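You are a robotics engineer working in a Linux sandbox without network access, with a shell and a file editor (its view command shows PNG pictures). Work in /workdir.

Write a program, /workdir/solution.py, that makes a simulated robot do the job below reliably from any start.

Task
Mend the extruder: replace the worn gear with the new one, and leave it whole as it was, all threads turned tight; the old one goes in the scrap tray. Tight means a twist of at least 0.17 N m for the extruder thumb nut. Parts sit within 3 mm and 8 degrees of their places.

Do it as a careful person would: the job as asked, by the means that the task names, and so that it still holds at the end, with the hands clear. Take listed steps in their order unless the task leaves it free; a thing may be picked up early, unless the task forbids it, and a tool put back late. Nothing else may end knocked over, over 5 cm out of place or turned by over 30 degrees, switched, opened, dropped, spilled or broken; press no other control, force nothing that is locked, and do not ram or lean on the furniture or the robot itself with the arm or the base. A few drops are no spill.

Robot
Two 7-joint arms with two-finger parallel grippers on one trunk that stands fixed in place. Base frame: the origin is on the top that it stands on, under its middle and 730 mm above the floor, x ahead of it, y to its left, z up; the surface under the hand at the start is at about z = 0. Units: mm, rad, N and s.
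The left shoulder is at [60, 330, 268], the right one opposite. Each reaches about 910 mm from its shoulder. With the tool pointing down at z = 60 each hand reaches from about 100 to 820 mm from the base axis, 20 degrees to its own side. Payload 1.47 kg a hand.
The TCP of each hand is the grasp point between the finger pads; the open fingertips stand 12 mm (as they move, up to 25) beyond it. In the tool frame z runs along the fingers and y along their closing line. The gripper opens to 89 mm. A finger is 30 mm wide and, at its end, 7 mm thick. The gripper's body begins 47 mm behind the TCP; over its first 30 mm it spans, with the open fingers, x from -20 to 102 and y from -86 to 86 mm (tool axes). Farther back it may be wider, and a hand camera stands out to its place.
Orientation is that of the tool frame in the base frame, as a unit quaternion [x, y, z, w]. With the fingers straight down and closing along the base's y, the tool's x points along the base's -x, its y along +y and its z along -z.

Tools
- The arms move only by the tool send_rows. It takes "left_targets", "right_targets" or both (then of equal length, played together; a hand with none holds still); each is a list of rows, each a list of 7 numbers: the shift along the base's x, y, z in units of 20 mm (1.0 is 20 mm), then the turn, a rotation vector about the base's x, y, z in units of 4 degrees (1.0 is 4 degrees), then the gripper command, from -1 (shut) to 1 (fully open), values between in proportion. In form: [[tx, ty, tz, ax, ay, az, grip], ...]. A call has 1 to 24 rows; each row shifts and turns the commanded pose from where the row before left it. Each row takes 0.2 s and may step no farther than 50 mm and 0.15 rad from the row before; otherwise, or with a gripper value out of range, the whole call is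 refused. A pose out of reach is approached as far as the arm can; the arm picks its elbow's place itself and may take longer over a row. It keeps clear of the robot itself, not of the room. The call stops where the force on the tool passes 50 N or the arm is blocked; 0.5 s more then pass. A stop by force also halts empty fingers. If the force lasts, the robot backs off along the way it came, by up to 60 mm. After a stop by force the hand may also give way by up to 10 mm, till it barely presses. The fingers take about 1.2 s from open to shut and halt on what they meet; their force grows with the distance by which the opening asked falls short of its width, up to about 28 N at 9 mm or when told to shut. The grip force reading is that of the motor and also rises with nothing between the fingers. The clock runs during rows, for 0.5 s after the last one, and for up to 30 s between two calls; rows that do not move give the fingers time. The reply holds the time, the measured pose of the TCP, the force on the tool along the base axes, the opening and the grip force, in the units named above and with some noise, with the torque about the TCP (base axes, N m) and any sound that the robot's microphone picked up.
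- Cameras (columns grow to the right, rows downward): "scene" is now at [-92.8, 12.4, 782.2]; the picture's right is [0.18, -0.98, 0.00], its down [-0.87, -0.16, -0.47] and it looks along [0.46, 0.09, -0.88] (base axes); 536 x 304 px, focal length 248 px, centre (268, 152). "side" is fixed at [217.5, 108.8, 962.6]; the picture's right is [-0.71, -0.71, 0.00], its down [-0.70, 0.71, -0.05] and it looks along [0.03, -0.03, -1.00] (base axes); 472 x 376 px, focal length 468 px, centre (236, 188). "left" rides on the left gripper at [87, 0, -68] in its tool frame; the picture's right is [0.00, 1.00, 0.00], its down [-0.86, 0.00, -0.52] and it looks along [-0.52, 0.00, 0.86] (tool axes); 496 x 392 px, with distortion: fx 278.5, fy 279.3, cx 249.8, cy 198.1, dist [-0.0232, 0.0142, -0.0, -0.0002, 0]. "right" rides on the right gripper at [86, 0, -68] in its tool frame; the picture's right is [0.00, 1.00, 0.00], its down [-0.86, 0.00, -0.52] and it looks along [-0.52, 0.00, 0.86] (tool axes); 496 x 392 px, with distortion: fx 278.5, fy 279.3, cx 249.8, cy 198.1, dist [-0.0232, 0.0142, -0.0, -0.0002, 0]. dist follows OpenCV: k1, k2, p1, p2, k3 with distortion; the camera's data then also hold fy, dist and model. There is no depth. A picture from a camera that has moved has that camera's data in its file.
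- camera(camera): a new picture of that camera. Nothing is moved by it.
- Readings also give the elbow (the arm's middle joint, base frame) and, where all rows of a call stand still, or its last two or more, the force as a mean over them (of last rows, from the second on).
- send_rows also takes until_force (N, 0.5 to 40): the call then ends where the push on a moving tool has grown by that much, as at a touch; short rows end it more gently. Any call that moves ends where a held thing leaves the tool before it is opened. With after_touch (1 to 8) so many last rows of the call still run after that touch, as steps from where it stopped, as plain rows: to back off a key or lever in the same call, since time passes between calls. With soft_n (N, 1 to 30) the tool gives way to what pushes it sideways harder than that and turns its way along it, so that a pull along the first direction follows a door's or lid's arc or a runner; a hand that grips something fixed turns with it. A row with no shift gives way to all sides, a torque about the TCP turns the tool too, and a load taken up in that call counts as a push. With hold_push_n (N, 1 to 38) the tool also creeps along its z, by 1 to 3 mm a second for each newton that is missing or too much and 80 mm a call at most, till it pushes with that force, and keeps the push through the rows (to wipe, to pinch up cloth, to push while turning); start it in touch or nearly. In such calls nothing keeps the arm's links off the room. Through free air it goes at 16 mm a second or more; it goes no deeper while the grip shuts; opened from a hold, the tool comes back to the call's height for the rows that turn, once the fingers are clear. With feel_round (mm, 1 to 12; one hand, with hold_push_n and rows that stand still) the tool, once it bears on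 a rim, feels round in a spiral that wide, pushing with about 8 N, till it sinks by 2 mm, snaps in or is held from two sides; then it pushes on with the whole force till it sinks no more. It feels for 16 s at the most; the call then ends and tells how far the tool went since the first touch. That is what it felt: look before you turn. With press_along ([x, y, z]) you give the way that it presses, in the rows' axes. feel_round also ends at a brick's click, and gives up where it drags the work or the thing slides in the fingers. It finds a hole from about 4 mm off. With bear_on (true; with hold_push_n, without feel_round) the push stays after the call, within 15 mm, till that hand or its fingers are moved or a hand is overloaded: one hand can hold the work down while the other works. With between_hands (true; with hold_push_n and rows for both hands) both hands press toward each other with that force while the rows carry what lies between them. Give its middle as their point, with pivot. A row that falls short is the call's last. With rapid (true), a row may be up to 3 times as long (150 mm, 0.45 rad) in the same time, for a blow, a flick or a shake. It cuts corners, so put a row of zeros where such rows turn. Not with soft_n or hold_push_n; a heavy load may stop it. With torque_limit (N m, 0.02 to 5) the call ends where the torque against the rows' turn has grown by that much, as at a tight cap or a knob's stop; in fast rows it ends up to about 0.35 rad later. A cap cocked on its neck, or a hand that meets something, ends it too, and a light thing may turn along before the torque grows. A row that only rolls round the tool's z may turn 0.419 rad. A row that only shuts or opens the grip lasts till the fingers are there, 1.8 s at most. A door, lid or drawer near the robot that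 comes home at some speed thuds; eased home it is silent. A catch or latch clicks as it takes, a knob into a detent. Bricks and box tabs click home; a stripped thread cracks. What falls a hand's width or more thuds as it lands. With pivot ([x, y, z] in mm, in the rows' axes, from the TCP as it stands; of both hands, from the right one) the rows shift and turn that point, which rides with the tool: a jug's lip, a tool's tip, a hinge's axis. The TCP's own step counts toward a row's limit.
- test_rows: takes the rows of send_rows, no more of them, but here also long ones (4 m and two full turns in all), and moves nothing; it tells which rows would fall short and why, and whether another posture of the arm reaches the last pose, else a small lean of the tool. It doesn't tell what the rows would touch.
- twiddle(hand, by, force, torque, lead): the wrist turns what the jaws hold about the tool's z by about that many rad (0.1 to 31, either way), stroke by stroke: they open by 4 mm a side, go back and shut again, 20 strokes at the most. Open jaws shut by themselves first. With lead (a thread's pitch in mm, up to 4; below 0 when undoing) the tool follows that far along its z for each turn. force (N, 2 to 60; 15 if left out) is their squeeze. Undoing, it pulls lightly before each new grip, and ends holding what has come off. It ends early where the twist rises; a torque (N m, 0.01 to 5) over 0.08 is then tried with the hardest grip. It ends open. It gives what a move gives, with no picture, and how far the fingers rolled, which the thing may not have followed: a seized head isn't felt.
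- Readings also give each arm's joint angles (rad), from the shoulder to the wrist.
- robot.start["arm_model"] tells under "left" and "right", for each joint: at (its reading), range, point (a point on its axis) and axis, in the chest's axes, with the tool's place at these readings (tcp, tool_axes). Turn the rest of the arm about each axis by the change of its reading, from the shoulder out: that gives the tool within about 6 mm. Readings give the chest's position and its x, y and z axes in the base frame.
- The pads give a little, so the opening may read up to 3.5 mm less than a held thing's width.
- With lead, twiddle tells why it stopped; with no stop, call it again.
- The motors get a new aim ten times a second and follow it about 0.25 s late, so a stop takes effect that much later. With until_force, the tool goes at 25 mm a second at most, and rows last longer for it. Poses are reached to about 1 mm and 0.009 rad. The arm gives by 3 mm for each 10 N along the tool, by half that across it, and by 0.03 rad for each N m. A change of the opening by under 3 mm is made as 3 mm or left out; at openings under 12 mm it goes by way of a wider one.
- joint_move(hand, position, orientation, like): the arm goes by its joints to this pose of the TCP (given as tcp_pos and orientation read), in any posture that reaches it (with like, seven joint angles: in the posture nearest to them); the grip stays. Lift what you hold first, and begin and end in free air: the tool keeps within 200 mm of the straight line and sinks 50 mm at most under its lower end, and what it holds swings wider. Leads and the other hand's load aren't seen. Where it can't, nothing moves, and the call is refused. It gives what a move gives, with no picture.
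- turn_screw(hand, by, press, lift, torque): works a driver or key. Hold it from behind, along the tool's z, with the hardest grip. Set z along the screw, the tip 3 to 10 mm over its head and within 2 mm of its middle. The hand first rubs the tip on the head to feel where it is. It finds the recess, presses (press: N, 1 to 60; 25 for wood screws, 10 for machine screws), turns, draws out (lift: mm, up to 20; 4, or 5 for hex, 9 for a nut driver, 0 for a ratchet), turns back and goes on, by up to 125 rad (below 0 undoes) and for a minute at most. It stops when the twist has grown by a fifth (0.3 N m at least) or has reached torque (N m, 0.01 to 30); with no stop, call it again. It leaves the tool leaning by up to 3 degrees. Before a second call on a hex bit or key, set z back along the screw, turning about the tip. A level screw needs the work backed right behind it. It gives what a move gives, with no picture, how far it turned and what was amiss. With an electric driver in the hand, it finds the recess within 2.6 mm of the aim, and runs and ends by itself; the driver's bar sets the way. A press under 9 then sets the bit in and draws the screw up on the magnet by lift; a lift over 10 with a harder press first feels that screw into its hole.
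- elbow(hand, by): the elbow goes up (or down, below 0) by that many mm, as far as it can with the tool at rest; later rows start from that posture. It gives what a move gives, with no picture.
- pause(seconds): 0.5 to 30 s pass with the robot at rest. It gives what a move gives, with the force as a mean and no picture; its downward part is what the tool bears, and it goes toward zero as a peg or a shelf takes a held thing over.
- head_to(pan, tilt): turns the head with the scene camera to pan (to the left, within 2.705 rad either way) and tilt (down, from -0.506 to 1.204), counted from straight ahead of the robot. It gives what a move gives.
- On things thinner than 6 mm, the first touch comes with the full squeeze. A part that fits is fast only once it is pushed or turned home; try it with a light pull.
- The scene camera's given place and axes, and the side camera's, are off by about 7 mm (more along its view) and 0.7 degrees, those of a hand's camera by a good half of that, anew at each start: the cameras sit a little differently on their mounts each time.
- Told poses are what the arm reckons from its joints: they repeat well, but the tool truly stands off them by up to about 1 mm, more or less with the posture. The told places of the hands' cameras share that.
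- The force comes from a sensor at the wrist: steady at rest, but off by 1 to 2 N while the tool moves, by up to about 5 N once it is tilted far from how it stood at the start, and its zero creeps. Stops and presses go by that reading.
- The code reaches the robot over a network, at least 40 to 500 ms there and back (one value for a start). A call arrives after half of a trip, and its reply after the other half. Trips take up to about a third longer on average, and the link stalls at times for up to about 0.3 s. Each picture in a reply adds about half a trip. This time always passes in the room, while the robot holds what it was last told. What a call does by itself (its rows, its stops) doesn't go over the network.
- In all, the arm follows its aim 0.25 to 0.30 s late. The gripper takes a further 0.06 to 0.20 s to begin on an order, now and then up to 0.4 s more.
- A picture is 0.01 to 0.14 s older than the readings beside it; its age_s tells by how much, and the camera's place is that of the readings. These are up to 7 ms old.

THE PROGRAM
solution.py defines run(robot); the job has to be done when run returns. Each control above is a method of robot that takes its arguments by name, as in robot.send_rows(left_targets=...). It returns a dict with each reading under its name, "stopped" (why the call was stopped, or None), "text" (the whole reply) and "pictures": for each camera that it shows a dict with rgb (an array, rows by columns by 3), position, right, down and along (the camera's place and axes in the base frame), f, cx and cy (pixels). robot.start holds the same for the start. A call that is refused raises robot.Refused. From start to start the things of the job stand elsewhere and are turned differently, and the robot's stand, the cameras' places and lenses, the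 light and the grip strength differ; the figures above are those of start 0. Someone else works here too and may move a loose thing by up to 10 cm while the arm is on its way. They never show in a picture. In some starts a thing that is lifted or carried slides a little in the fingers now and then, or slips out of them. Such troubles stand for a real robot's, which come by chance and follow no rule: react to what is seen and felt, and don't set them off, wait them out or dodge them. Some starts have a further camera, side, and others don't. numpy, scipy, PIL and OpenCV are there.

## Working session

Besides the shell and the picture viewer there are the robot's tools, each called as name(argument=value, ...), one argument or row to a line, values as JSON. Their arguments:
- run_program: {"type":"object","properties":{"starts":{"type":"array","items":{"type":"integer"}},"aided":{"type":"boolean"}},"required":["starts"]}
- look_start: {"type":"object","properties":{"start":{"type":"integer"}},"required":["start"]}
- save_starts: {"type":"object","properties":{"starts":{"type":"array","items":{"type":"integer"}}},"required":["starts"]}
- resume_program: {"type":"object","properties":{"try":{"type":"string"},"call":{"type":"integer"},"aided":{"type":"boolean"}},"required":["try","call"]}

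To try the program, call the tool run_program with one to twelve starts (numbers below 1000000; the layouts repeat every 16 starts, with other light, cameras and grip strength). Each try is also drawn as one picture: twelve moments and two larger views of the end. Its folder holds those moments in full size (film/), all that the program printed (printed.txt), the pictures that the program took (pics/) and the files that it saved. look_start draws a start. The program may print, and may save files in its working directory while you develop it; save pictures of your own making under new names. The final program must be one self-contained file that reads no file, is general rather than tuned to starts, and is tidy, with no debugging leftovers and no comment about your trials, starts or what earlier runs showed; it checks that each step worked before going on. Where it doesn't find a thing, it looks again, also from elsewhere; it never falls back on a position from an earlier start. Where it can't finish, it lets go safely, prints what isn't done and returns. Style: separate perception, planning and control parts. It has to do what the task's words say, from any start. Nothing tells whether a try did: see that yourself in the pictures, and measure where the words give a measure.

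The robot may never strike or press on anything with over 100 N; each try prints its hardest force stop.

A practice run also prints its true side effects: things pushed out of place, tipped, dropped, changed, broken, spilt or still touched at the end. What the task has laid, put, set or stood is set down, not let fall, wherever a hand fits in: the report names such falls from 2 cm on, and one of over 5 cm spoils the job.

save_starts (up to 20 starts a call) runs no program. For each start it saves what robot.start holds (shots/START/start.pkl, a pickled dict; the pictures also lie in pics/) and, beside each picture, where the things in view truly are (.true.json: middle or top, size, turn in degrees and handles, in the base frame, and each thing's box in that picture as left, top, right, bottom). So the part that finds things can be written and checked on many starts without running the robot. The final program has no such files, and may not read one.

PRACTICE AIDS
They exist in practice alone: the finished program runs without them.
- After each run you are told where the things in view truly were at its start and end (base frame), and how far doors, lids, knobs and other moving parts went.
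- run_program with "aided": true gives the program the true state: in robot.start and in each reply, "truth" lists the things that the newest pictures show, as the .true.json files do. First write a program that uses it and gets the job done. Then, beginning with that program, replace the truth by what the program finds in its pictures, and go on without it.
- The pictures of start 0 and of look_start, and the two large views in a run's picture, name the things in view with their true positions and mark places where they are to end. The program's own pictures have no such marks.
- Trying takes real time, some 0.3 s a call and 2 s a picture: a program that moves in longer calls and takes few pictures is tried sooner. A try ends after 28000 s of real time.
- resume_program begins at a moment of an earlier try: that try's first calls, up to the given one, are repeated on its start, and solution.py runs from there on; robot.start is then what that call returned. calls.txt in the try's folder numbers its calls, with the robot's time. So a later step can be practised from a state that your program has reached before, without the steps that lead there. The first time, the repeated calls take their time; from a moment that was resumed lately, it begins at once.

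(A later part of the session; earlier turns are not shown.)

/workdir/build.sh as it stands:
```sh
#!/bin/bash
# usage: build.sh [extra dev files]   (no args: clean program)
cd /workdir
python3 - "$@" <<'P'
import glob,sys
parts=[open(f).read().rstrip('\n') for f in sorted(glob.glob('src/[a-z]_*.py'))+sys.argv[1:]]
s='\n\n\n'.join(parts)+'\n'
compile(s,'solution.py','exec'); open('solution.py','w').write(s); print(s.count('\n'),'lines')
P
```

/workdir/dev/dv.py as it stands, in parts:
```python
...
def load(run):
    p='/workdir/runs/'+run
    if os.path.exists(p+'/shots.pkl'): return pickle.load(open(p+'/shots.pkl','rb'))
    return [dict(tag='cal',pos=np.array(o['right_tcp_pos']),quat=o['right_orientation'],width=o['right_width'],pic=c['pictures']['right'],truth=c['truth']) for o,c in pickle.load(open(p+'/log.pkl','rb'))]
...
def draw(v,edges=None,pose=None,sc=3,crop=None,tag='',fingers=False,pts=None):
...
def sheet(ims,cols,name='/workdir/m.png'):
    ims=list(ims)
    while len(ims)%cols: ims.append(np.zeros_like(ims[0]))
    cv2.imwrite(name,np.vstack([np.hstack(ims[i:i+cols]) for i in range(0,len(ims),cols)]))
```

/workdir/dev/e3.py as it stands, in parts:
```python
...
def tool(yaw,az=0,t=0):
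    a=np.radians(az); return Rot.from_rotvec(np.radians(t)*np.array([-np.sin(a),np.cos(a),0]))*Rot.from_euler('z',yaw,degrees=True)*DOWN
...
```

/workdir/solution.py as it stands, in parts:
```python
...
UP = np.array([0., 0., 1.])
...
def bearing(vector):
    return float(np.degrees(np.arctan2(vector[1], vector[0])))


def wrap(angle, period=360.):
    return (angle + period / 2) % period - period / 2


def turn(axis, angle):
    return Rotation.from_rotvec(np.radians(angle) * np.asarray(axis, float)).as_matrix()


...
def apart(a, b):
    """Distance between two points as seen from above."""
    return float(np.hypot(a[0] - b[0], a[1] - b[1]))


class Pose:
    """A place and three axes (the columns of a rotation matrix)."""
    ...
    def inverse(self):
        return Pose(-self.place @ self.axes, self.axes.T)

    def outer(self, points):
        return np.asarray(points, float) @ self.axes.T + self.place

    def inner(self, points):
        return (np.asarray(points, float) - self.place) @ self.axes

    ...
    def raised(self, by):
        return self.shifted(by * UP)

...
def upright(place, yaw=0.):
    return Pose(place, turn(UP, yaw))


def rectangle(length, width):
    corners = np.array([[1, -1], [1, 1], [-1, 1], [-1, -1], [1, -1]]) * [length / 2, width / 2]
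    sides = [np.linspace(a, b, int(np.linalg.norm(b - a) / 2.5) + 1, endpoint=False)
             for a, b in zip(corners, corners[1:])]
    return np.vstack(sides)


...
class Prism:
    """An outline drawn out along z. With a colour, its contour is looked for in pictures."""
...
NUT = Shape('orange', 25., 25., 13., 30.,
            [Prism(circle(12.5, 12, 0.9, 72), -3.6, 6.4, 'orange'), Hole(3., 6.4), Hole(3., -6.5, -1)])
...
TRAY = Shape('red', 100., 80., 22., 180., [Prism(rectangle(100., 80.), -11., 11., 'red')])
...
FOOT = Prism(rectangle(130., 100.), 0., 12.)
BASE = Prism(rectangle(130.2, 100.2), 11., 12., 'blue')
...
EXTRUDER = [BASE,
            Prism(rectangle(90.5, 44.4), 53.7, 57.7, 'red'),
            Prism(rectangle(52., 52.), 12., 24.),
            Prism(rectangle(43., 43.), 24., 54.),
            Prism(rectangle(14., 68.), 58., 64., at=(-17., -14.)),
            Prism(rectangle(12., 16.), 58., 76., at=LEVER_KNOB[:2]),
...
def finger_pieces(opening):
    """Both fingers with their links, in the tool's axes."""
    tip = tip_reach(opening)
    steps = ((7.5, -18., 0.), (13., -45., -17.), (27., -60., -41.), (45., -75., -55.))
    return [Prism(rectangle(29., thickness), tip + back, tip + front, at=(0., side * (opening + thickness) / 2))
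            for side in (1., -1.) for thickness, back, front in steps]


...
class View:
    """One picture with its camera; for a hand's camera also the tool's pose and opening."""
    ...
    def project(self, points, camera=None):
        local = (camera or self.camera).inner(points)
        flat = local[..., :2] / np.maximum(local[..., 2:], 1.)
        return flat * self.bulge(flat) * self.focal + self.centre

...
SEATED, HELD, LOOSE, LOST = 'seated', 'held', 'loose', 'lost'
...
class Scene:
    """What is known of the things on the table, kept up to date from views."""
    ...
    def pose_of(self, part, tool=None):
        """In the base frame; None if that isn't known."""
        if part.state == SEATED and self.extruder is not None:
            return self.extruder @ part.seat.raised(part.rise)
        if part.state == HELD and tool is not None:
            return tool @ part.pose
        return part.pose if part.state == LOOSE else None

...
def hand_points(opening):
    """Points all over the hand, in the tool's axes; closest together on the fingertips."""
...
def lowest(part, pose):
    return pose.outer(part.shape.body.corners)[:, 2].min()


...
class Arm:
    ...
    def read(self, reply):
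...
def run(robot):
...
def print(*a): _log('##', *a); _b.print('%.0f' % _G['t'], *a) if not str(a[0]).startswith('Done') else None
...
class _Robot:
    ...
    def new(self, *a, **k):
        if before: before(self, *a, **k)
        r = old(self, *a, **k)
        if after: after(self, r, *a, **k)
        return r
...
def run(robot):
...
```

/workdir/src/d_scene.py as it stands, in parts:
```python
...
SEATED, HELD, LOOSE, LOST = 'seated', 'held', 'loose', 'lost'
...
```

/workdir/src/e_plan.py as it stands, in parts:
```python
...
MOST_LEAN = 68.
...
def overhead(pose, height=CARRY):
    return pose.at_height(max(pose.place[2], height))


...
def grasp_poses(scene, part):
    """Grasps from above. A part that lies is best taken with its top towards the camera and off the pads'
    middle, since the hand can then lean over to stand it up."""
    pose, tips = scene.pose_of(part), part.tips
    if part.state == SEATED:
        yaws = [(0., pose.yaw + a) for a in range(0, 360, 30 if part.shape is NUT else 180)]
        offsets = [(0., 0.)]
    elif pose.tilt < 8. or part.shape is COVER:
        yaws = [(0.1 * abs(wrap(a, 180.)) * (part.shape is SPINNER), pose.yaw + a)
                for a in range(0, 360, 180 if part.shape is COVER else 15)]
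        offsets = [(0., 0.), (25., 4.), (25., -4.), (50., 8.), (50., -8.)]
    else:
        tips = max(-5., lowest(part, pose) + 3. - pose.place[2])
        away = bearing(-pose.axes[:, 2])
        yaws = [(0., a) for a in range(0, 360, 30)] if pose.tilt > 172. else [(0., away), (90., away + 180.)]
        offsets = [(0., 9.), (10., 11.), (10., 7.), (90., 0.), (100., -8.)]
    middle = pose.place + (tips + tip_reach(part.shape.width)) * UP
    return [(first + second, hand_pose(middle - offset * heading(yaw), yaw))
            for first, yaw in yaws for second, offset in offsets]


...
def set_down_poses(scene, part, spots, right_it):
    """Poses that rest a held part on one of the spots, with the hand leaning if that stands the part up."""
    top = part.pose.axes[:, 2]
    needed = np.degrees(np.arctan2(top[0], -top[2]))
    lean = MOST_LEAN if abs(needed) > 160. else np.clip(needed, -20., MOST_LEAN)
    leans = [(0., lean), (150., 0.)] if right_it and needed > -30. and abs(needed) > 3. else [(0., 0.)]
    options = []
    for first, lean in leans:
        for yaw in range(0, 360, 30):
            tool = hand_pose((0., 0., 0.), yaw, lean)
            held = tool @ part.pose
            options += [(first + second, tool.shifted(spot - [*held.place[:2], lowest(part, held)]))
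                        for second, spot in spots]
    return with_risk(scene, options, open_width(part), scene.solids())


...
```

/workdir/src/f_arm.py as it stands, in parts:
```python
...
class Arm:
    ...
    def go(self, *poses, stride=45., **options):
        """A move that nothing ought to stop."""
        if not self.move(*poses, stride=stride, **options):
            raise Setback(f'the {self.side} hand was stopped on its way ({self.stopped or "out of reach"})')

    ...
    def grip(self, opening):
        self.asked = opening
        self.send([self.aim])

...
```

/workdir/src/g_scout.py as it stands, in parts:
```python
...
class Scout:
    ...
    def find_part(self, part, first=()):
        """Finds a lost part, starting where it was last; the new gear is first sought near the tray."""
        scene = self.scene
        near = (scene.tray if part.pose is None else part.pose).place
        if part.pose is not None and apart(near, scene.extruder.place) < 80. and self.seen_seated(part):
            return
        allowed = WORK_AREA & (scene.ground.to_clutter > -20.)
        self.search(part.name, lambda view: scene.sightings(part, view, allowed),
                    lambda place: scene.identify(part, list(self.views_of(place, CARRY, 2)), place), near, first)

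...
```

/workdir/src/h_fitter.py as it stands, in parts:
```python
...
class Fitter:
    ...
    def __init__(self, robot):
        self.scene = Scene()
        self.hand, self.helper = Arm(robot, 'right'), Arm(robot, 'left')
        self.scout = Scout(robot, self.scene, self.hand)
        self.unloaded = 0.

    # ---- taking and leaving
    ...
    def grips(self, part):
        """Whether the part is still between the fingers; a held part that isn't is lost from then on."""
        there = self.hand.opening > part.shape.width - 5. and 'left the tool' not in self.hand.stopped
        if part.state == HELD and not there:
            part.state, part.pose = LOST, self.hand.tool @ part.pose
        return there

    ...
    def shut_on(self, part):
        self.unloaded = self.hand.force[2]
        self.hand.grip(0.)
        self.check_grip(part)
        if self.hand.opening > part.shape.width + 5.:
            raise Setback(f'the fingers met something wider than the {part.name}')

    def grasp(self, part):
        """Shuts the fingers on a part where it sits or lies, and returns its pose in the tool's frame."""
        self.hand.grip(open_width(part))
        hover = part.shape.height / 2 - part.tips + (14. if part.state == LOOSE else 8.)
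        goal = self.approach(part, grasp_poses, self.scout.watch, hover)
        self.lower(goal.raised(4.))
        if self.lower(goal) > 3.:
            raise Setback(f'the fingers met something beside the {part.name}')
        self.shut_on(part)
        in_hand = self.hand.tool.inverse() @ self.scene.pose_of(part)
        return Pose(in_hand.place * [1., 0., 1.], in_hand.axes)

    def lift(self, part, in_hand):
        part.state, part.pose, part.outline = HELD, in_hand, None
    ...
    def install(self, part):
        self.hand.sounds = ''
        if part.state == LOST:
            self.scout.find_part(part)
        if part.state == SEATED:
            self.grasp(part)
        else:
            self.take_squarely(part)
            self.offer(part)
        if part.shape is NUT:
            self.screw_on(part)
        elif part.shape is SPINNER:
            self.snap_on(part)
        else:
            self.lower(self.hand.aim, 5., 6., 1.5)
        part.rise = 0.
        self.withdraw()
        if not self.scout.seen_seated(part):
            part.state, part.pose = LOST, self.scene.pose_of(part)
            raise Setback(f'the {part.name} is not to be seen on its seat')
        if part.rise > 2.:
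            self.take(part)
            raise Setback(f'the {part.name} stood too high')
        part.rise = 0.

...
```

```bash
cd /workdir; cat > dev/mock.py <<'E'
import sys,os,pickle,builtins
os.makedirs('/tmp/mock',exist_ok=True); os.chdir('/tmp/mock')
exec(compile(open('/workdir/solution.py').read(),'solution.py','exec'))
OPT=dict(a.split('=') for a in sys.argv[1:]); ST=pickle.load(open('/workdir/shots/0/start.pkl','rb'))
COL=dict(green=(40,150,60),orange=(230,110,25),white=(235,235,235),brass=(190,150,50),dark=(45,42,40),red=(150,22,18),blue=(25,70,150))
class Refused(Exception): pass
class Mock:
    Refused=Refused
    def __init__(s):
        s.sc=Scene(); c=s.sc; c.extruder=upright(eval(OPT.get('ext','(279,127,0)')),float(OPT.get('psi',-90))); c.tray=upright((402,-144,20),-90)
        c.new.state,c.new.pose=LOOSE,upright((335,-52,19))
        if 'lying' in OPT: c.new.pose=Pose((335,-2.5,9),turn(UP,90)@turn((0,1,0),90))
        s.t={h:Pose(ST[h+'_tcp_pos'],Rotation.from_quat(ST[h+'_orientation']).as_matrix()) for h in('left','right')}
        s.w=dict(left=89.,right=89.); s.q={h:ST[h+'_joint angles'][-1] for h in s.t}; s.held=None; s.time=0; s.F=np.zeros(3); s.T=0; s.stuck=float(OPT.get('pull',9)); s.fast=True; s.lifts=0
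        p=ST['pictures']['right']; s.mount=s.t['right'].inverse()@Pose(p['position'],np.array([p[k] for k in('right','down','along')]).T)
        s.start=dict(ST); s.start['pictures']=dict(scene=s.camera('scene')['pictures']['scene'])
    def camera(s,camera):
        p=dict(ST['pictures'][camera]); c=s.sc; tool=s.t['right']
        if camera=='right':
            m=tool@s.mount; p.update(position=m.place,right=m.axes[:,0],down=m.axes[:,1],along=m.axes[:,2])
        v=View(p); H,W=p['rgb'].shape[:2]; im=np.full((H*2,W*2,3),150,np.uint8); faces=[]
        def add(pc,pose,col,layer):
            o=pc.outline; n=len(o); lo,hi=pose.outer(np.c_[o,np.full(n,pc.bottom)]),pose.outer(np.c_[o,np.full(n,pc.top)])
            if v.camera.inner(np.r_[lo,hi])[:,2].min()>8: faces.append((layer,-np.linalg.norm(pose.outer(pc.middle)-v.camera.place),lo,hi,col))
        add(Prism(rectangle(170,220),0,9),upright((318,-123,0)),(205,175,135),0); add(TRAY.body,c.tray,COL['red'],1); add(FOOT,c.extruder,(15,45,100),2); add(BASE,c.extruder,COL['blue'],3)
        for i,pc in enumerate(EXTRUDER[1:]): add(pc,c.extruder,COL.get(pc.colour,(170,170,175) if i>5 else (25,25,25)),5 if i==0 else 4 if i<3 else 6)
        for q in c.parts:
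            pose=c.pose_of(q,tool); L=7 if q in(c.new,c.worn) else 8 if q is c.cover else 9; L+=5*(q.state==HELD)
            for pc in q.shape.pieces:
                if isinstance(pc,Prism): add(pc,pose,COL[pc.colour],L)
                elif (pose.inner(v.camera.place)[2]-pc.z)*pc.side>0: add(pc.ring,pose,(10,10,10),L+.5)
        if camera=='right':
            for pc in finger_pieces(round(s.w['right'])): add(pc,tool,(50,50,52),20)
        for _,_,lo,hi,col in sorted(faces,key=lambda f:f[:2]):
            a,b=[np.int32((v.project(x)*2+.5).clip(-9e3,9e3)*16) for x in(lo,hi)]
            for poly in [a,b]+[np.array([a[i-1],a[i],b[i],b[i-1]]) for i in range(len(a))]: cv2.fillPoly(im,[poly],col,cv2.LINE_8,4)
        p['rgb']=cv2.resize(im,(W,H),interpolation=cv2.INTER_AREA); return dict(pictures={camera:p},text='')
    def test_rows(s,**k): return dict(text='every row is in reach')
    def floor(s,p): return 13 if abs(s.sc.tray.inner(p)[:2]).max()<40 else 9 if abs(p[0]-318)<85 and abs(p[1]+123)<110 else 0
    def release(s,drop=False):
        q,c=s.held,s.sc; s.held=None
        if q.state!=HELD: return
        p=s.t['right']@q.pose; q.state=LOOSE
        if drop: p=Pose(p.place+[25,-70,0],turn(UP,33)@turn((0,1,0),float(OPT.get('fall',0))))
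        p=upright(p.place,p.yaw) if p.tilt<40 else p if p.tilt>170 else Pose(p.place,turn(UP,bearing(p.axes[:,2]))@turn((0,1,0),90))
        q.pose=p.raised(s.floor(p.place)-lowest(q,p))
    def send_rows(s,left_targets=None,right_targets=None,**k):
        h='left' if left_targets else 'right'; stop=None; text=''; c=s.sc; assert len(left_targets or right_targets)<=24
        for r in left_targets or right_targets:
            r=np.array(r); d,a=r[:3]*20,r[3:6]*4; old=s.t[h]; s.time+=.2; ask=(r[6]+1)*44.5
            assert np.linalg.norm(d)<=50 and (np.linalg.norm(a)<=8.59 or np.linalg.norm(a)<=24 and np.linalg.norm(d)<.2 and np.linalg.norm(np.cross(a,old.axes[:,2]))<.02),r
            t=s.t[h]=Pose(old.place+d,Rotation.from_rotvec(a,degrees=True).as_matrix()@old.axes); sh=[60,330 if h=='left' else -330,0]
            s.q[h]+=np.radians(a[2]-wrap(bearing(t.place-sh)-bearing(old.place-sh)))*(1 if h=='left' else -1); assert abs(s.q[h])<3.06
            if h=='left':
                s.w[h]=ask
                if 'until_force' in k and t.outer(hand_points(0))[:,2].min()<12: stop='touch'; break
                continue
            if ask>5 and s.held: s.release()
            if ask<5 and s.w[h]>5 and not s.held:
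                for q in c.parts:
                    l=t.inner(c.pose_of(q).place)
                    if abs(l[0])<15 and abs(l[1])<7 and 12<l[2]<30: s.held=q; s.rel=t.inverse()@c.pose_of(q)
                if s.held and s.held.state==LOOSE: s.held.state,s.held.pose=HELD,s.rel
            q=s.held; s.w[h]=q.shape.width if q else ask; s.F[2]=s.T=0
            if not q: continue
            p=t@s.rel; seat=c.extruder@q.seat; up=p.place[2]-seat.place[2]
            if q.state==SEATED:
                if q.shape is NUT:
                    q.rise=min(q.rise+a[2]/360,6); s.T=max(-q.rise*360*.065,0)
                    if s.T>k.get('torque_limit',9): q.rise=-.002; stop='the torque grew'; break
                need=99 if q.shape is NUT and q.rise<6 else s.stuck*s.fast if q is c.spinner else 0
                s.F[2]=-3.3*(up-q.rise)
                if -s.F[2]>need+.1: q.state,q.pose=HELD,s.rel; s.F[2]=0; s.fast&=q is not c.spinner
                elif s.F[2]>k.get('until_force',99):
                    if q is c.spinner and s.F[2]>22: q.rise=0; s.fast=True; text='heard: snap\n'
                    s.t[h]=t.raised(q.rise-up); s.F[2]=0; stop='touch'; break
            else:
                if str(int(old.place[2]<140<=t.place[2])*(s.lifts+1)) in OPT.get('drop','').split(','): s.lifts+=1; s.release(True); s.w[h]=0; stop='the held thing left the tool'; break
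                s.lifts+=old.place[2]<140<=t.place[2]
                on=apart(p.place,seat.place)<2.5 and d[2]<0; gap=up-q.rest if on else lowest(q,p)-s.floor(p.place)
                if gap<0 and d[2]<0:
                    assert 'until_force' in k; s.t[h]=t.raised(-gap); stop='touch'
                    if on: q.state,q.rise=SEATED,q.rest
                    break
        o=dict(stopped=stop,time=s.time,text=text+("the commanded pose now lies on the row's line, as far along as the tool got" if stop=='touch' else '')); s.time+=.7
        for h,t in s.t.items(): o.update({h+'_tcp_pos':t.place.round(1),h+'_orientation':Rotation.from_matrix(t.axes).as_quat(),h+'_width':s.w[h],h+'_wrist_force':s.F.copy(),h+'_ft_torque':[0,0,s.T],h+'_joint angles':[0]*6+[s.q[h]]})
        return o
m=Mock(); run(m); builtins.print([(p.name,p.state,round(p.rise,2)) for p in m.sc.parts],m.time)
E
time python3 dev/mock.py 2>&1 | tail -20; tail -5 /tmp/mock/log.txt | cut -c1-300
```

```text
212 Setback: the thumb nut 2 is not between the fingers.
223 Setback: the thumb nut 2 is not between the fingers.
233 Setback: the thumb nut 2 is not between the fingers.
243 Setback: the thumb nut 2 is not between the fingers.
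253 Setback: the thumb nut 2 is not between the fingers.
263 Setback: the thumb nut 2 is not between the fingers.
273 Setback: the thumb nut 2 is not between the fingers.
277 Not done: take off the thumb nut 2; take off the cover; put the worn gear in the scrap tray; fit the new gear; fit the cover; fit the thumb nut 1; fit the thumb nut 2; fit the spinner; see that the worn gear is still in the tray.
cpu 5 calls 232 pics 34
[('spinner', 'loose', 0.0), ('thumb nut 1', 'loose', np.float64(6.0)), ('thumb nut 2', 'loose', 6), ('cover', 'seated', 0.0), ('worn gear', 'seated', 0.0), ('new gear', 'loose', 0.0)] 277.69999999999527
 229  273.5 ## Setback: the thumb nut 2 is not between the fingers.
 230  274.4 > r 1 [0. 0. 0.] r0  = [278.4 163.3 123.6] y-30 l0.0 q-85 F [0. 0. 0.] T0.00 w12.0 
 231  275.7 > r 3 [ 0. 0. 26.4] r0  = [278.4 163.3 150. ] y-30 l0.0 q-85 F [0. 0. 0.] T0.00 w12.0 
 232  277.0 > r 3 [ 0. 0. 110.] r0  = [278.4 163.3 260. ] y-30 l0.0 q-85 F [0. 0. 0.] T0.00 w12.0 
 232  277.0 ## Not done: take off the thumb nut 2; take off the cover; put the worn gear in the scrap tray; fit the new gear; fit the cover; fit the thumb nut 1; fit the thumb nut 2; fit the spinner; see that the worn gear is still in the tray.
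real	0m5.011s
user	0m4.951s
sys	0m0.185s
```

```bash
cd /workdir; grep -v "  >\| > \|look" /tmp/mock/log.txt | cut -c1-150 | head -52; grep -n -m1 -B7 Setback /tmp/mock/log.txt | cut -c1-150
```

```text
   4    4.0 travel l [300. 600. 330.] y-90 l0 cost 0 of 2
   6    5.9 travel r [206.8 126. 320. ] y0 l0 cost 0 of 36
   7    5.9 ext True 0.89/163 [276.1 127. 0. ] y-90.0 t0.0 
   9    6.8 travel r [208.1 127. 320. ] y0 l0 cost 40 of 36
  12    9.9 travel r [344.1 127. 320. ] y-180 l0 cost 40 of 36
  15   12.0 travel r [276.1 195. 320. ] y-90 l0 cost 80 of 36
  18   13.5 travel r [276.1 127. 165. ] y-90 l0 cost 0 of 36
  21   15.8 travel r [276.1 127. 165. ] y-240 l0 cost 12 of 36
  24   18.9 travel r [276.1 127. 165. ] y0 l0 cost 20 of 36
  27   21.2 travel r [276.1 127. 165. ] y-150 l0 cost 32 of 36
  28   21.2 ext True 0.99/2137 [278.9 127. 0. ] y-90.0 t0.1 
  28   21.2 CAL [ 0.2 -0.9 0.7] [-0.3 -0.1 -0. ]
  30   23.5 travel r [ 430.3 -148.8 250. ] y-150 l0 cost 0 of 36
  31   23.5 tray True 1.00/176 [ 401.4 -144.3 20.9] y90.0 t0.1 
  32   23.5 sightings new gear [[334, -52], [318, -48]]
  34   25.0 travel r [334. -52. 150.] y-150 l0 cost 0 of 36
  37   27.3 travel r [334. -52. 150.] y0 l0 cost 12 of 36
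  38   27.3 sightings new gear [[340, -52]]
  38   27.3 sightings new gear [[330, -54]]
  38   27.3 identify new gear [334. -52. 12.] True [335. -52. 20.] y0.0 t0.0 
  38   27.3 ## Done: find the extruder, the tray and the new gear.
  38   27.3 * grasp spinner seated rise 0.00 
  41   30.7 travel r [279. 127. 118.] y-90 l0 cost 0 of 2
  42   30.7 ext True 1.00/202 [279. 127.2 0. ] y-89.9 t0.1 
  44   31.6 ext True 1.00/200 [279. 127.4 0. ] y-89.9 t0.1 
  46   34.8 height -0.0 off [-0. -0.]
  47   35.9 height -0.0 off [-0. -0.]
  48   36.8 * draw_off spinner seated rise 0.00 
  51   38.6 level spinner 1.00/32 [ 0.1 0. -20.5] y179.8 t0.1
  51   38.6 outline spinner 1.00/32 [ 0. 0. -20.6] y179.7 t0.2 change [ 0.1 0. -0.1] y-0.1 t0.1 
  52   39.9 * set_down spinner held rise 0.00 
  54   41.4 travel r [410. 129.9 28. ] y-90 l0 cost 10 of 72
  56   45.6 height -0.0 off [-0. -0.]
  59   48.0 loose spinner True 1.00/66 [410. 129.6 7.5] y-89.9 t0.0 
  59   48.0 ## Done: take off the spinner.
  59   48.0 * grasp thumb nut 1 seated rise 0.00 
  62   51.0 travel r [279.2 91.4 117.5] y-90 l0 cost 0 of 12
  63   51.0 ext True 1.00/139 [279. 126.2 0. ] y-90.0 t0.1 
  65   51.9 ext True 1.00/103 [278.9 126.5 0. ] y-90.0 t0.1 
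  67   54.9 height -0.0 off [0. 0.]
  68   56.0 height -0.0 off [0. 0.]
  69   56.9 * unscrew thumb nut 1 seated rise 0.00 
  71   56.9 limits [-155. 155.]
 105  124.8 level thumb nut 1 1.00/78 [ 0.3 -0.1 -23. ] y-177.2 t0.1
 105  124.8 outline thumb nut 1 1.00/78 [ 0.2 -0.1 -23.1] y-176.6 t0.5 change [ 0.1 0. -0.1] y0.5 t0.5 
 106  125.9 * set_down thumb nut 1 held rise 6.00 
 108  128.0 travel r [410.2 199.7 29.5] y-30 l0 cost 12 of 72
 110  132.0 height 0.3 off [-0. -0.]
 113  134.4 loose thumb nut 1 True 0.98/108 [410.5 199.6 6.5] y-27.1 t0.0 
 113  134.4 ## Done: take off the thumb nut 1.
 113  134.4 * grasp thumb nut 2 seated rise 0.00 
 116  137.6 travel r [279. 162.5 117.5] y-0 l0 cost 0 of 12
188- 151  199.1 > r 1 [0. 0. 0.] r0  = [277.7 163. 123. ] y41 l0.0 q-155 F [0. 0. 0.] T0.00 w34.0 
189- 152  202.6 > r 14 [0. 0. 0.] r-310  = [277.7 163. 123. ] y-269 l0.0 q155 F [0. 0. 0.] T0.00 w34.0 
190- 153  203.5 > r 1 [0. 0. 0.] r0  = [277.7 163. 123. ] y-269 l0.0 q155 F [ 0. 0. -0.] T0.00 w25.0 
191- 154  207.0 > r 14 [0. 0. 0.8] r310  = [277.7 163. 123.8] y41 l0.0 q-155 F [0. 0. 0.] T0.00 w25.0 
192- 155  207.9 > r 1 [0. 0. 0.] r0  = [277.7 163. 123.8] y41 l0.0 q-155 F [0. 0. 0.] T0.00 w34.0 
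193- 156  211.4 > r 14 [0. 0. 0.] r-310  = [277.7 163. 123.8] y-269 l0.0 q155 F [0. 0. 0.] T0.00 w34.0 
194- 157  212.3 > r 1 [0. 0. 0.] r0  = [277.7 163. 123.8] y-269 l0.0 q155 F [0. 0. 0.] T0.00 w0.0 
195: 157  212.3 ## Setback: the thumb nut 2 is not between the fingers.
```

```bash
cd /workdir; python3 - <<'E'
def sub(path,old,new):
    s=open(path).read(); assert s.count(old)==1,(path,old,s.count(old)); open(path,'w').write(s.replace(old,new))
sub('dev/mock.py',"""        p=s.t['right']@q.pose; q.state=LOOSE
""","""        p=s.t['right']@q.pose; q.state=LOOSE
        if not drop and apart(p.place,c.extruder.outer(q.seat.place))<3: q.state,q.rise=SEATED,q.rest; return
""")
sub('src/h_fitter.py','''        """Whether the part is still between the fingers; a held part that isn't is lost from then on."""''','''        """Whether the part is between the fingers; if it isn't, it counts as lost."""''')
sub('src/h_fitter.py','''        if part.state == HELD and not there:
            part.state, part.pose = LOST, self.hand.tool @ part.pose
''','''        if not there:
            part.state, part.pose = LOST, self.scene.pose_of(part, self.hand.tool)
''')
E
./build.sh dev/wrap.py; for o in "" "lying=1 pull=20" "drop=1,4,8 fall=90" "drop=2,7,10 fall=180 ext=(151,51,0) psi=-73"; do echo "== $o"; python3 dev/mock.py $o 2>&1 | tail -12 | cut -c1-260; cp /tmp/mock/log.txt "/tmp/mock/log_${o:0:6}.txt"; done
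```

```text
1726 lines
== 
605 Setback: the thumb nut 2 stood too high.
729 The extruder is mended.
cpu 11 calls 547 pics 75
[('spinner', 'seated', 0), ('thumb nut 1', 'seated', np.float64(-0.01)), ('thumb nut 2', 'seated', np.float64(-0.01)), ('cover', 'seated', 0.0), ('worn gear', 'loose', 0.0), ('new gear', 'seated', 0.0)] 730.1000000000201
== lying=1 pull=20
646 Setback: the thumb nut 2 stood too high.
770 The extruder is mended.
cpu 15 calls 571 pics 79
[('spinner', 'seated', 0), ('thumb nut 1', 'seated', np.float64(-0.01)), ('thumb nut 2', 'seated', np.float64(-0.01)), ('cover', 'seated', 0.0), ('worn gear', 'loose', 0.0), ('new gear', 'seated', 0.0)] 770.3000000000268
== drop=1,4,8 fall=90
40 Setback: the right hand was stopped on its way (the held thing left the tool).
51 Setback: the right hand finds no clear way to its goal.
52 Setback: the right hand finds no clear way to its goal.
53 Setback: the right hand finds no clear way to its goal.
54 Setback: the right hand finds no clear way to its goal.
55 Setback: the right hand finds no clear way to its goal.
56 Setback: the right hand finds no clear way to its goal.
57 Not done: take off the spinner; take off the thumb nut 1; take off the thumb nut 2; take off the cover; put the worn gear in the scrap tray; fit the new gear; fit the cover; fit the thumb nut 1; fit the thumb nut 2; fit the spinner; see that the worn gear i
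cpu 6 calls 77 pics 21
[('spinner', 'loose', 0.0), ('thumb nut 1', 'seated', 0.0), ('thumb nut 2', 'seated', 0.0), ('cover', 'seated', 0.0), ('worn gear', 'seated', 0.0), ('new gear', 'loose', 0.0)] 57.80000000000015
== drop=2,7,10 fall=180 ext=(151,51,0) psi=-73
126 Setback: the right hand was stopped on its way (the held thing left the tool).
312 Setback: the right hand was stopped on its way (the held thing left the tool).
381 Setback: the right hand was stopped on its way (the held thing left the tool).
407 Setback: the thumb nut 1 is nowhere to be seen.
432 Setback: the thumb nut 1 is nowhere to be seen.
457 Setback: the thumb nut 1 is nowhere to be seen.
482 Setback: the thumb nut 1 is nowhere to be seen.
508 Setback: the thumb nut 1 is nowhere to be seen.
533 Setback: the thumb nut 1 is nowhere to be seen.
533 Not done: fit the thumb nut 1; fit the thumb nut 2; fit the spinner; see that the worn gear is still in the tray.
cpu 23 calls 526 pics 139
[('spinner', 'loose', 0.0), ('thumb nut 1', 'loose', np.float64(6.0)), ('thumb nut 2', 'loose', np.float64(6.0)), ('cover', 'seated', 0.0), ('worn gear', 'loose', 0.0), ('new gear', 'seated', 0.0)] 533.6999999999887
```

```bash
cd /workdir; grep -m1 -B4 "stood too" /tmp/mock/log_.txt | head -1 | cut -c1-100; grep "rise thumb" /tmp/mock/log_.txt | cut -c1-120; echo; grep -v " > \|look" "/tmp/mock/log_drop=1.txt" | sed -n 27,42p | cut -c1-150; echo; grep -v " > \|look" "/tmp/mock/log_drop=2.txt" | grep -A22 " 381\.. ## Set" | cut -c1-150
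```

```text
 454  604.3 look 60
 322  409.7 rise thumb nut 1 -1.0 0.98/84 
 380  499.5 rise thumb nut 2 3.0 1.00/84 
 520  703.3 rise thumb nut 2 1.5 0.99/84 

  47   35.9 height -0.0 off [-0. -0.]
  48   36.8 * draw_off spinner seated rise 0.00 
  51   38.6 level spinner 1.00/32 [ 0.1 0. -20.5] y179.8 t0.1
  51   38.6 outline spinner 1.00/32 [ 0. 0. -20.6] y179.7 t0.2 change [ 0.1 0. -0.1] y-0.1 t0.1 
  52   39.7 ## Setback: the right hand was stopped on its way (the held thing left the tool).
  55   41.5 ext True 0.96/198 [279. 127.2 0. ] y-90.0 t0.1 
  55   41.5 rise spinner None 0.00/46 
  57   42.4 travel r [279.1 127.4 150. ] y-90 l0 cost 0 of 36
  58   42.4 ext True 0.96/198 [279. 127.2 0. ] y-90.0 t0.1 
  58   42.4 rise spinner None 0.00/46 
  60   44.7 travel r [279.1 127.4 150. ] y-240 l0 cost 12 of 36
  61   44.7 ext True 0.95/165 [278.9 127.2 0. ] y-90.0 t0.1 
  61   44.7 rise spinner None 0.00/47 
  63   46.0 travel r [301.1 89.4 260. ] y-240 l0 cost 40 of 36
  64   46.0 sightings spinner [[304, 58]]
  66   47.3 travel r [304. 58. 150.] y-240 l0 cost 0 of 36

 333  381.5 ## Setback: the right hand was stopped on its way (the held thing left the tool).
 336  383.9 travel r [283.4 79.5 260. ] y-240 l0 cost 0 of 36
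 337  383.9 sightings thumb nut 1 []
 339  386.6 travel r [239.4 155.7 260. ] y-60 l0 cost 0 of 36
 340  386.6 sightings thumb nut 1 []
 341  386.6 sightings thumb nut 1 []
 343  388.3 travel r [306. -1.1 320. ] y-60 l0 cost 0 of 36
 344  388.3 sightings thumb nut 1 []
 346  391.4 travel r [ 374. -118.9 320. ] y-240 l0 cost 0 of 36
 347  391.4 sightings thumb nut 1 []
 349  393.5 travel r [374. 161.1 320. ] y-240 l0 cost 0 of 36
 350  393.5 sightings thumb nut 1 []
 352  396.6 travel r [306. 278.9 320. ] y-60 l0 cost 0 of 36
 353  396.6 sightings thumb nut 1 []
 355  398.3 travel r [146. 138.9 320. ] y-60 l0 cost 0 of 36
 356  398.3 sightings thumb nut 1 []
 358  401.4 travel r [214. 21.1 320. ] y-240 l0 cost 0 of 36
 359  401.4 sightings thumb nut 1 []
 361  403.5 travel r [ 234. -258.9 320. ] y-240 l0 cost 0 of 36
 362  403.5 sightings thumb nut 1 []
 364  406.6 travel r [ 166. -141.1 320. ] y-60 l0 cost 0 of 36
 365  406.6 sightings thumb nut 1 []
 366  406.6 sightings thumb nut 1 []
```

```bash
cd /workdir; cat > dev/vw.py <<'E'
# usage: vw.py cols scale crop|- run:idx ...   (draws stored looks with the believed scene)
exec(open('/workdir/dev/dv.py').read())
def loadv(run):
    p=run if run.startswith('/') else '/workdir/runs/'+run
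    D=pickle.load(open(p+'/views.pkl','rb'))
    for s in D['shots']: s['pic']['rgb']=cv2.imdecode(s['pic']['rgb'],1)
    return D
def scene_at(s):
    sc=Scene(); st=s['state']; U=lambda p:None if p is None else Pose(*p)
    sc.extruder,sc.tray,sc.correction=U(st['extruder']),U(st['tray']),U(st['correction'])
    for p,(a,b,c,d) in zip(sc.parts,st['parts']): p.state,p.rise,p.pose,p.outline=a,b,U(c),U(d)
    return sc
def vw(s):
    if 'tool' not in s: return View(s['pic'])
    return View(s['pic'],Pose(*s['tool']),s['width'],Pose(*s['state']['correction']))
if __name__=='__main__':
    cols,sc=int(sys.argv[1]),float(sys.argv[2]); crop=None if sys.argv[3]=='-' else eval(sys.argv[3]); ims=[]; C={}
    for a in sys.argv[4:]:
        r,idx=a.rsplit(':',1); D=C.setdefault(r,None) or loadv(r); C[r]=D
        for i in idx.split(','):
            im=draw(vw(D['shots'][int(i)]),sc=sc,crop=crop,tag='%s:%s'%(r[-7:],i)); ims.append(im if not ims else cv2.resize(im,ims[0].shape[1::-1]))
    sheet(ims,cols)
E
grep -B3 -A3 " 381\.. ## Set" "/tmp/mock/log_drop=2.txt" | cut -c1-150; python3 dev/vw.py 3 0.8 - /tmp/mock:74,75,76
```

```text
 332  378.8 level thumb nut 1 1.00/78 [ -6.3 0. -20.3] y100.1 t90.1
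 332  378.8 outline thumb nut 1 1.00/78 [ -7.4 0.1 -21.4] y149.3 t90.4 change [ 1.1 0. -1.1] y-0.2 t0.3 
 333  381.5 > r 10 [ 0. 0. 115.7] r0  = [264.5 112.1 150. ] y-240 l0.0 q124 F [0. 0. 0.] T0.00 w0.0 
 333  381.5 ## Setback: the right hand was stopped on its way (the held thing left the tool).
 334  382.4 > r 1 [0. 0. 0.] r0  = [264.5 112.1 150. ] y-240 l0.0 q124 F [0. 0. 0.] T0.00 w12.0 
 336  383.9 > r 4 [ 18.9 -32.6 110. ] r-0  = [283.4 79.5 260. ] y-240 l0.0 q121 F [0. 0. 0.] T0.00 w12.0 
 336  383.9 travel r [283.4 79.5 260. ] y-240 l0 cost 0 of 36
```

View /workdir/m.png

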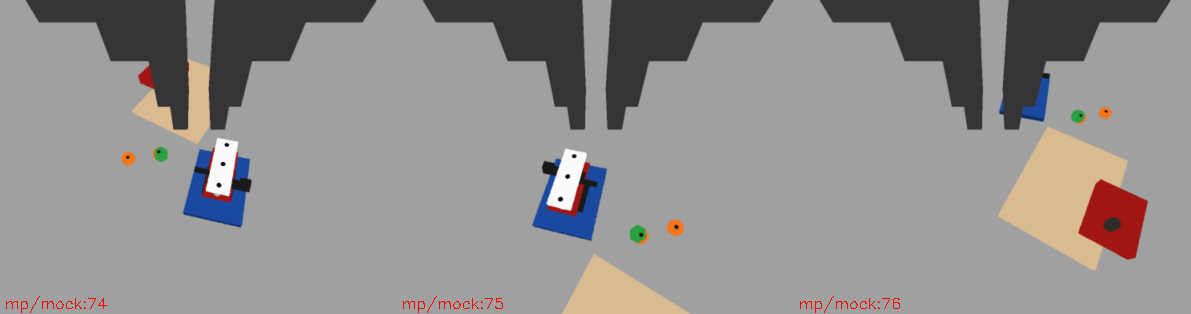

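```bash
cd /workdir; python3 - <<'E'
def sub(path,old,new):
    s=open(path).read(); assert s.count(old)==1,(path,old,s.count(old)); open(path,'w').write(s.replace(old,new))
h='src/h_fitter.py'
sub(h,"if part.rise > 2.:","if part.rise > 3.:")
sub(h,"        self.unloaded = 0.\n","        self.unloaded = self.span = 0.\n")
sub(h,"there = self.hand.opening > part.shape.width - 5. and","there = self.hand.opening > self.span - 5. and")
sub(h,"if self.hand.opening > part.shape.width + 5.:","if self.hand.opening > self.span + 5.:")
sub(h,'''        self.shut_on(part)
        in_hand = self.hand.tool.inverse() @ self.scene.pose_of(part)
''','''        in_hand = self.hand.tool.inverse() @ self.scene.pose_of(part)
        self.span = part.shape.height if abs(in_hand.axes[1, 2]) > 0.8 else part.shape.width
        self.shut_on(part)
''')
sub('src/e_plan.py',"""        yaws = [(0., a) for a in range(0, 360, 30)] if pose.tilt > 172. else [(0., away), (90., away + 180.)]
""","""        yaws = [(0., away), (90., away + 180.), (130., away + 90.), (130., away - 90.)]
        yaws = [(0., a) for a in range(0, 360, 30)] if pose.tilt > 172. else yaws
""")
sub('src/e_plan.py',"right_it and needed > -30. and abs(needed) > 3. else","right_it and abs(top[1]) < 0.5 and abs(needed) > 3. else")
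sub('src/e_plan.py',"lean = MOST_LEAN if abs(needed) > 160. else np.clip(needed, -20., MOST_LEAN)","lean = min(needed % 360., MOST_LEAN) if needed > 0. or needed < -160. else needed * (needed > -20.)")
sub('src/g_scout.py',"""        near = (scene.tray if part.pose is None else part.pose).place
""","""        near = (scene.tray if part.pose is None else part.pose).place
        self.hand.go(overhead(self.hand.aim), stride=20.)
        self.hand.grip(89.)
""")
E
./build.sh dev/wrap.py; python3 dev/mock.py lying=1 pull=20 drop=9 fall=90 2>&1 | tail -6 | cut -c1-260
```

```text
1730 lines
385 Setback: the right hand was stopped on its way (the held thing left the tool).
623 The extruder is mended.
cpu 13 calls 483 pics 79
[('spinner', 'seated', 0), ('thumb nut 1', 'seated', np.float64(-0.01)), ('thumb nut 2', 'seated', np.float64(-0.01)), ('cover', 'seated', 0.0), ('worn gear', 'loose', 0.0), ('new gear', 'seated', 0.0)] 624.1000000000038
```

run_program(
  starts=[0,2,6,12],
  aided=true,
)

```text
start 0: the program ran to its end; ended at 690 s after 530 calls; force stops 0; side effects: none; picture: runs/010_start0/film.png
truly, at the start (base frame, mm): extruder motor middle [279.0, 127.0, 50.0], turned -90.0 degrees; new gear middle [335.0, -52.0, 19.0], turned 71.0 degrees; extruder cover middle [279.0, 127.0, 84.0], turned -90.0 degrees; extruder thumb nut middle [279.0, 163.0, 94.0], turned -90.0 degrees; extruder thumb nut middle [279.0, 91.0, 94.0], turned -90.0 degrees; shaft spinner middle [279.0, 127.0, 98.0], turned -90.0 degrees; scrap top [402.0, -144.0, 13.0], turned -68.0 degrees; fixings kit board middle [298.0, 378.0, 10.0], turned -90.0 degrees; scrap tray middle [402.0, -144.0, 20.0], turned -68.0 degrees; spares kit board middle [318.0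, -123.0, 9.0], turned -90.0 degrees; extruder leaflet middle [579.0, 127.0, 133.0], turned -90.0 degrees; orange cloth middle [299.0, 609.0, 13.0], its own corners [[205.0, 715.0, 1.0], [213.0, 515.0, 1.0], [399.0, 520.0, 1.0], [372.0, 700.0, 8.0]], 40% lying open; teal t-shirt middle [317.0, -378.0, 42.0], its own corners (two of the hem, then the upper outer ends) [[222.0, -388.0, 2.0], [338.0, -365.0, 1.0], [222.0, -452.0, 10.0], [240.0, -314.0, 3.0]], the middle of its top edge [401.0, -430.0, 10.0], 11% lying open; red parts tray middle [827.0, 502.0, 143.0], turned -135.0 degrees
truly, at the end (base frame, mm): extruder motor middle [268.0, 134.0, 50.0], turned -92.0 degrees; new gear middle [268.0, 134.0, 68.0], turned -114.0 degrees; extruder cover middle [268.0, 134.0, 84.0], turned -92.0 degrees; extruder thumb nut middle [269.0, 170.0, 94.0], turned 39.0 degrees; extruder thumb nut middle [267.0, 98.0, 94.0], turned 41.0 degrees; shaft spinner middle [268.0, 134.0, 98.0], turned -92.0 degrees; worn gear middle [458.0, -169.0, 16.0], turned -46.0 degrees; scrap top [416.0, -144.0, 11.0], turned -69.0 degrees; scrap tray middle [417.0, -144.0, 18.0], turned -69.0 degrees; spares kit board middle [318.0, -123.0, 9.0], turned -90.0 degrees; orange cloth middle [299.0, 609.0, 13.0], its own corners [[205.0, 715.0, 1.0], [213.0, 515.0, 1.0], [399.0, 520.0, 1.0], [372.0, 700.0, 8.0]], 40% lying open; teal t-shirt middle [317.0, -378.0, 42.0], its own corners (two of the hem, then the upper outer ends) [[222.0, -388.0, 2.0], [338.0, -365.0, 1.0], [222.0, -452.0, 10.0], [240.0, -314.0, 3.0]], the middle of its top edge [401.0, -430.0, 10.0], 11% lying open; extruder leaflet middle [579.0, 127.0, 133.0], turned -90.0 degrees; fixings kit board middle [298.0, 378.0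, 10.0], turned -90.0 degrees
91 Setback: the extruder was not where it had been.
690 The extruder is mended.
cpu 18 calls 530 pics 83

start 2: the program ran to its end; ended at 859 s after 618 calls; force stops 1, the hardest at 55 N; side effects: none; picture: runs/010_start2/film.png
truly, at the start (base frame, mm): extruder motor middle [279.0, 127.0, 50.0], turned -90.0 degrees; new gear middle [342.0, 3.0, 8.0], turned -2.0 degrees; extruder cover middle [279.0, 127.0, 84.0], turned -90.0 degrees; extruder thumb nut middle [279.0, 163.0, 94.0], turned -90.0 degrees; extruder thumb nut middle [279.0, 91.0, 94.0], turned -90.0 degrees; shaft spinner middle [279.0, 127.0, 98.0], turned -90.0 degrees; scrap top [307.0, -117.0, 13.0], turned -165.0 degrees; scrap tray middle [307.0, -117.0, 20.0], turned -165.0 degrees; spares kit board middle [318.0, -123.0, 9.0], turned -90.0 degrees; extruder leaflet middle [579.0, 127.0, 133.0], turned -90.0 degrees; fixings kit board middle [298.0, 378.0, 10.0], turned -90.0 degrees; orange cloth middle [299.0, 609.0, 13.0], its own corners [[205.0, 715.0, 1.0], [213.0, 515.0, 1.0], [399.0, 520.0, 1.0], [372.0, 700.0, 8.0]], 40% lying open; red parts tray middle [827.0, 502.0, 143.0], turned -135.0 degrees; teal t-shirt middle [317.0, -378.0, 42.0], its own corners (two of the hem, then the upper outer ends) [[222.0, -388.0, 2.0], [338.0, -365.0, 1.0], [222.0, -452.0, 10.0], [240.0, -314.0, 3.0]], the middle of its top edge [401.0, -430.0, 10.0], 11% lying open; hex key middle [820.0, 622.0, 133.0], turned -135.0 degrees
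truly, at the end (base frame, mm): extruder motor middle [275.0, 126.0, 50.0], turned -93.0 degrees; new gear middle [275.0, 126.0, 68.0], turned -162.0 degrees; extruder cover middle [276.0, 127.0, 84.0], turned -93.0 degrees; extruder thumb nut middle [277.0, 162.0, 94.0], turned -11.0 degrees; extruder thumb nut middle [273.0, 90.0, 94.0], turned 6.0 degrees; shaft spinner middle [275.0, 126.0, 98.0], turned -97.0 degrees; worn gear middle [322.0, -117.0, 23.0], turned -150.0 degrees; scrap top [307.0, -117.0, 13.0], turned -165.0 degrees; scrap tray middle [307.0, -117.0, 20.0], turned -165.0 degrees; spares kit board middle [318.0, -123.0, 9.0], turned -90.0 degrees; orange cloth middle [299.0, 609.0, 13.0], its own corners [[205.0, 715.0, 1.0], [213.0, 515.0, 1.0], [399.0, 520.0, 1.0], [372.0, 700.0, 8.0]], 40% lying open; teal t-shirt middle [317.0, -378.0, 42.0], its own corners (two of the hem, then the upper outer ends) [[222.0, -388.0, 2.0], [338.0, -365.0, 1.0], [222.0, -452.0, 10.0], [240.0, -314.0, 3.0]], the middle of its top edge [401.0, -430.0, 10.0], 11% lying open; extruder leaflet middle [579.0, 127.0, 133.0], turned -90.0 degrees; fixings kit board middle [298.0, 378.0, 10.0], turned -90.0 degrees
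82 Setback: the right hand was stopped on its way (stopped in row 1 (left hand): the force on the tool passed its limit at 55 N (the readings are from after the stop); the commanded pose is now the measured one).
446 Setback: the new gear slid in the fingers.
474 Setback: the new gear slid in the fingers.
859 The extruder is mended.
cpu 20 calls 618 pics 89

start 6: the program ran to its end; ended at 761 s after 524 calls; force stops 0; side effects: none; picture: runs/010_start6/film.png
truly, at the start (base frame, mm): extruder motor middle [151.0, 51.0, 50.0], turned -73.0 degrees; new gear middle [244.0, -21.0, 19.0], turned 26.0 degrees; extruder cover middle [151.0, 51.0, 84.0], turned -73.0 degrees; extruder thumb nut middle [140.0, 85.0, 94.0], turned -73.0 degrees; extruder thumb nut middle [161.0, 16.0, 94.0], turned -73.0 degrees; shaft spinner middle [151.0, 51.0, 98.0], turned -73.0 degrees; scrap top [313.0, -82.0, 13.0], turned -48.0 degrees; extruder leaflet middle [607.0, 123.0, 133.0], turned -108.0 degrees; fixings kit board middle [315.0, 355.0, 10.0], turned -91.0 degrees; scrap tray middle [313.0, -82.0, 20.0], turned -48.0 degrees; spares kit board middle [318.0, -123.0, 9.0], turned -90.0 degrees; teal t-shirt middle [317.0, -378.0, 42.0], its own corners (two of the hem, then the upper outer ends) [[222.0, -388.0, 2.0], [338.0, -365.0, 1.0], [222.0, -452.0, 10.0], [240.0, -314.0, 3.0]], the middle of its top edge [401.0, -430.0, 10.0], 11% lying open
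truly, at the end (base frame, mm): extruder motor middle [152.0, 49.0, 50.0], turned -73.0 degrees; new gear middle [152.0, 50.0, 68.0], turned 14.0 degrees; extruder cover middle [153.0, 49.0, 84.0], turned -73.0 degrees; extruder thumb nut middle [142.0, 84.0, 94.0], turned 70.0 degrees; extruder thumb nut middle [163.0, 15.0, 94.0], turned 27.0 degrees; shaft spinner middle [152.0, 49.0, 98.0], turned -74.0 degrees; worn gear middle [325.0, -97.0, 23.0], turned -59.0 degrees; scrap top [313.0, -82.0, 13.0], turned -48.0 degrees; scrap tray middle [313.0, -82.0, 20.0], turned -48.0 degrees; spares kit board middle [318.0, -123.0, 9.0], turned -90.0 degrees; orange cloth middle [299.0, 609.0, 13.0], its own corners [[205.0, 715.0, 1.0], [213.0, 515.0, 1.0], [399.0, 520.0, 1.0], [372.0, 700.0, 8.0]], 40% lying open; teal t-shirt middle [317.0, -378.0, 42.0], its own corners (two of the hem, then the upper outer ends) [[222.0, -388.0, 2.0], [338.0, -365.0, 1.0], [222.0, -452.0, 10.0], [240.0, -314.0, 3.0]], the middle of its top edge [401.0, -430.0, 10.0], 11% lying open; extruder leaflet middle [607.0, 123.0, 133.0], turned -108.0 degrees; fixings kit board middle [315.0, 355.0, 10.0], turned -91.0 degrees
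574 Setback: the thumb nut 2 was not where it had been.
761 The extruder is mended.
cpu 17 calls 524 pics 72

start 12: the program ran to its end; ended at 773 s after 865 calls; force stops 0; side effects: none; picture: runs/010_start12/film.png
truly, at the start (base frame, mm): extruder motor middle [279.0, 127.0, 50.0], turned -90.0 degrees; new gear middle [203.0, 1.0, 10.0], turned 116.0 degrees; extruder cover middle [279.0, 127.0, 84.0], turned -90.0 degrees; extruder thumb nut middle [279.0, 163.0, 94.0], turned -90.0 degrees; extruder thumb nut middle [279.0, 91.0, 94.0], turned -90.0 degrees; shaft spinner middle [279.0, 127.0, 98.0], turned -90.0 degrees; scrap top [421.0, -125.0, 11.0], turned 101.0 degrees; scrap tray middle [422.0, -125.0, 17.0], turned 101.0 degrees; extruder leaflet middle [579.0, 127.0, 133.0], turned -90.0 degrees; spares kit board middle [318.0, -123.0, 9.0], turned -90.0 degrees; fixings kit board middle [298.0, 378.0, 10.0], turned -90.0 degrees; teal t-shirt middle [317.0, -378.0, 42.0], its own corners (two of the hem, then the upper outer ends) [[222.0, -388.0, 2.0], [338.0, -365.0, 1.0], [222.0, -452.0, 10.0], [240.0, -314.0, 3.0]], the middle of its top edge [401.0, -430.0, 10.0], 11% lying open
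truly, at the end (base frame, mm): extruder motor middle [278.0, 126.0, 50.0], turned -89.0 degrees; new gear middle [278.0, 126.0, 68.0], turned 23.0 degrees; extruder cover middle [278.0, 126.0, 84.0], turned -89.0 degrees; extruder thumb nut middle [277.0, 162.0, 94.0], turned 25.0 degrees; extruder thumb nut middle [278.0, 90.0, 94.0], turned 9.0 degrees; shaft spinner middle [278.0, 126.0, 98.0], turned -89.0 degrees; worn gear middle [446.0, -154.0, 17.0], turned -127.0 degrees; scrap top [428.0, -127.0, 10.0], turned 95.0 degrees; scrap tray middle [429.0, -127.0, 17.0], turned 95.0 degrees; spares kit board middle [318.0, -123.0, 9.0], turned -90.0 degrees; teal t-shirt middle [317.0, -378.0, 42.0], its own corners (two of the hem, then the upper outer ends) [[222.0, -388.0, 2.0], [338.0, -365.0, 1.0], [222.0, -452.0, 10.0], [240.0, -314.0, 3.0]], the middle of its top edge [401.0, -430.0, 10.0], 11% lying open; orange cloth middle [299.0, 609.0, 13.0], its own corners [[205.0, 715.0, 1.0], [213.0, 515.0, 1.0], [399.0, 520.0, 1.0], [372.0, 700.0, 8.0]], 40% lying open; fixings kit board middle [298.0, 378.0, 10.0], turned -90.0 degrees; extruder leaflet middle [579.0, 127.0, 133.0], turned -90.0 degrees
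394 Setback: the right hand was stopped on its way (out of reach).
416 Setback: the new gear was not where it had been.
761 Setback: the worn gear was not where it had been.
773 The extruder is mended.
cpu 24 calls 865 pics 100
```

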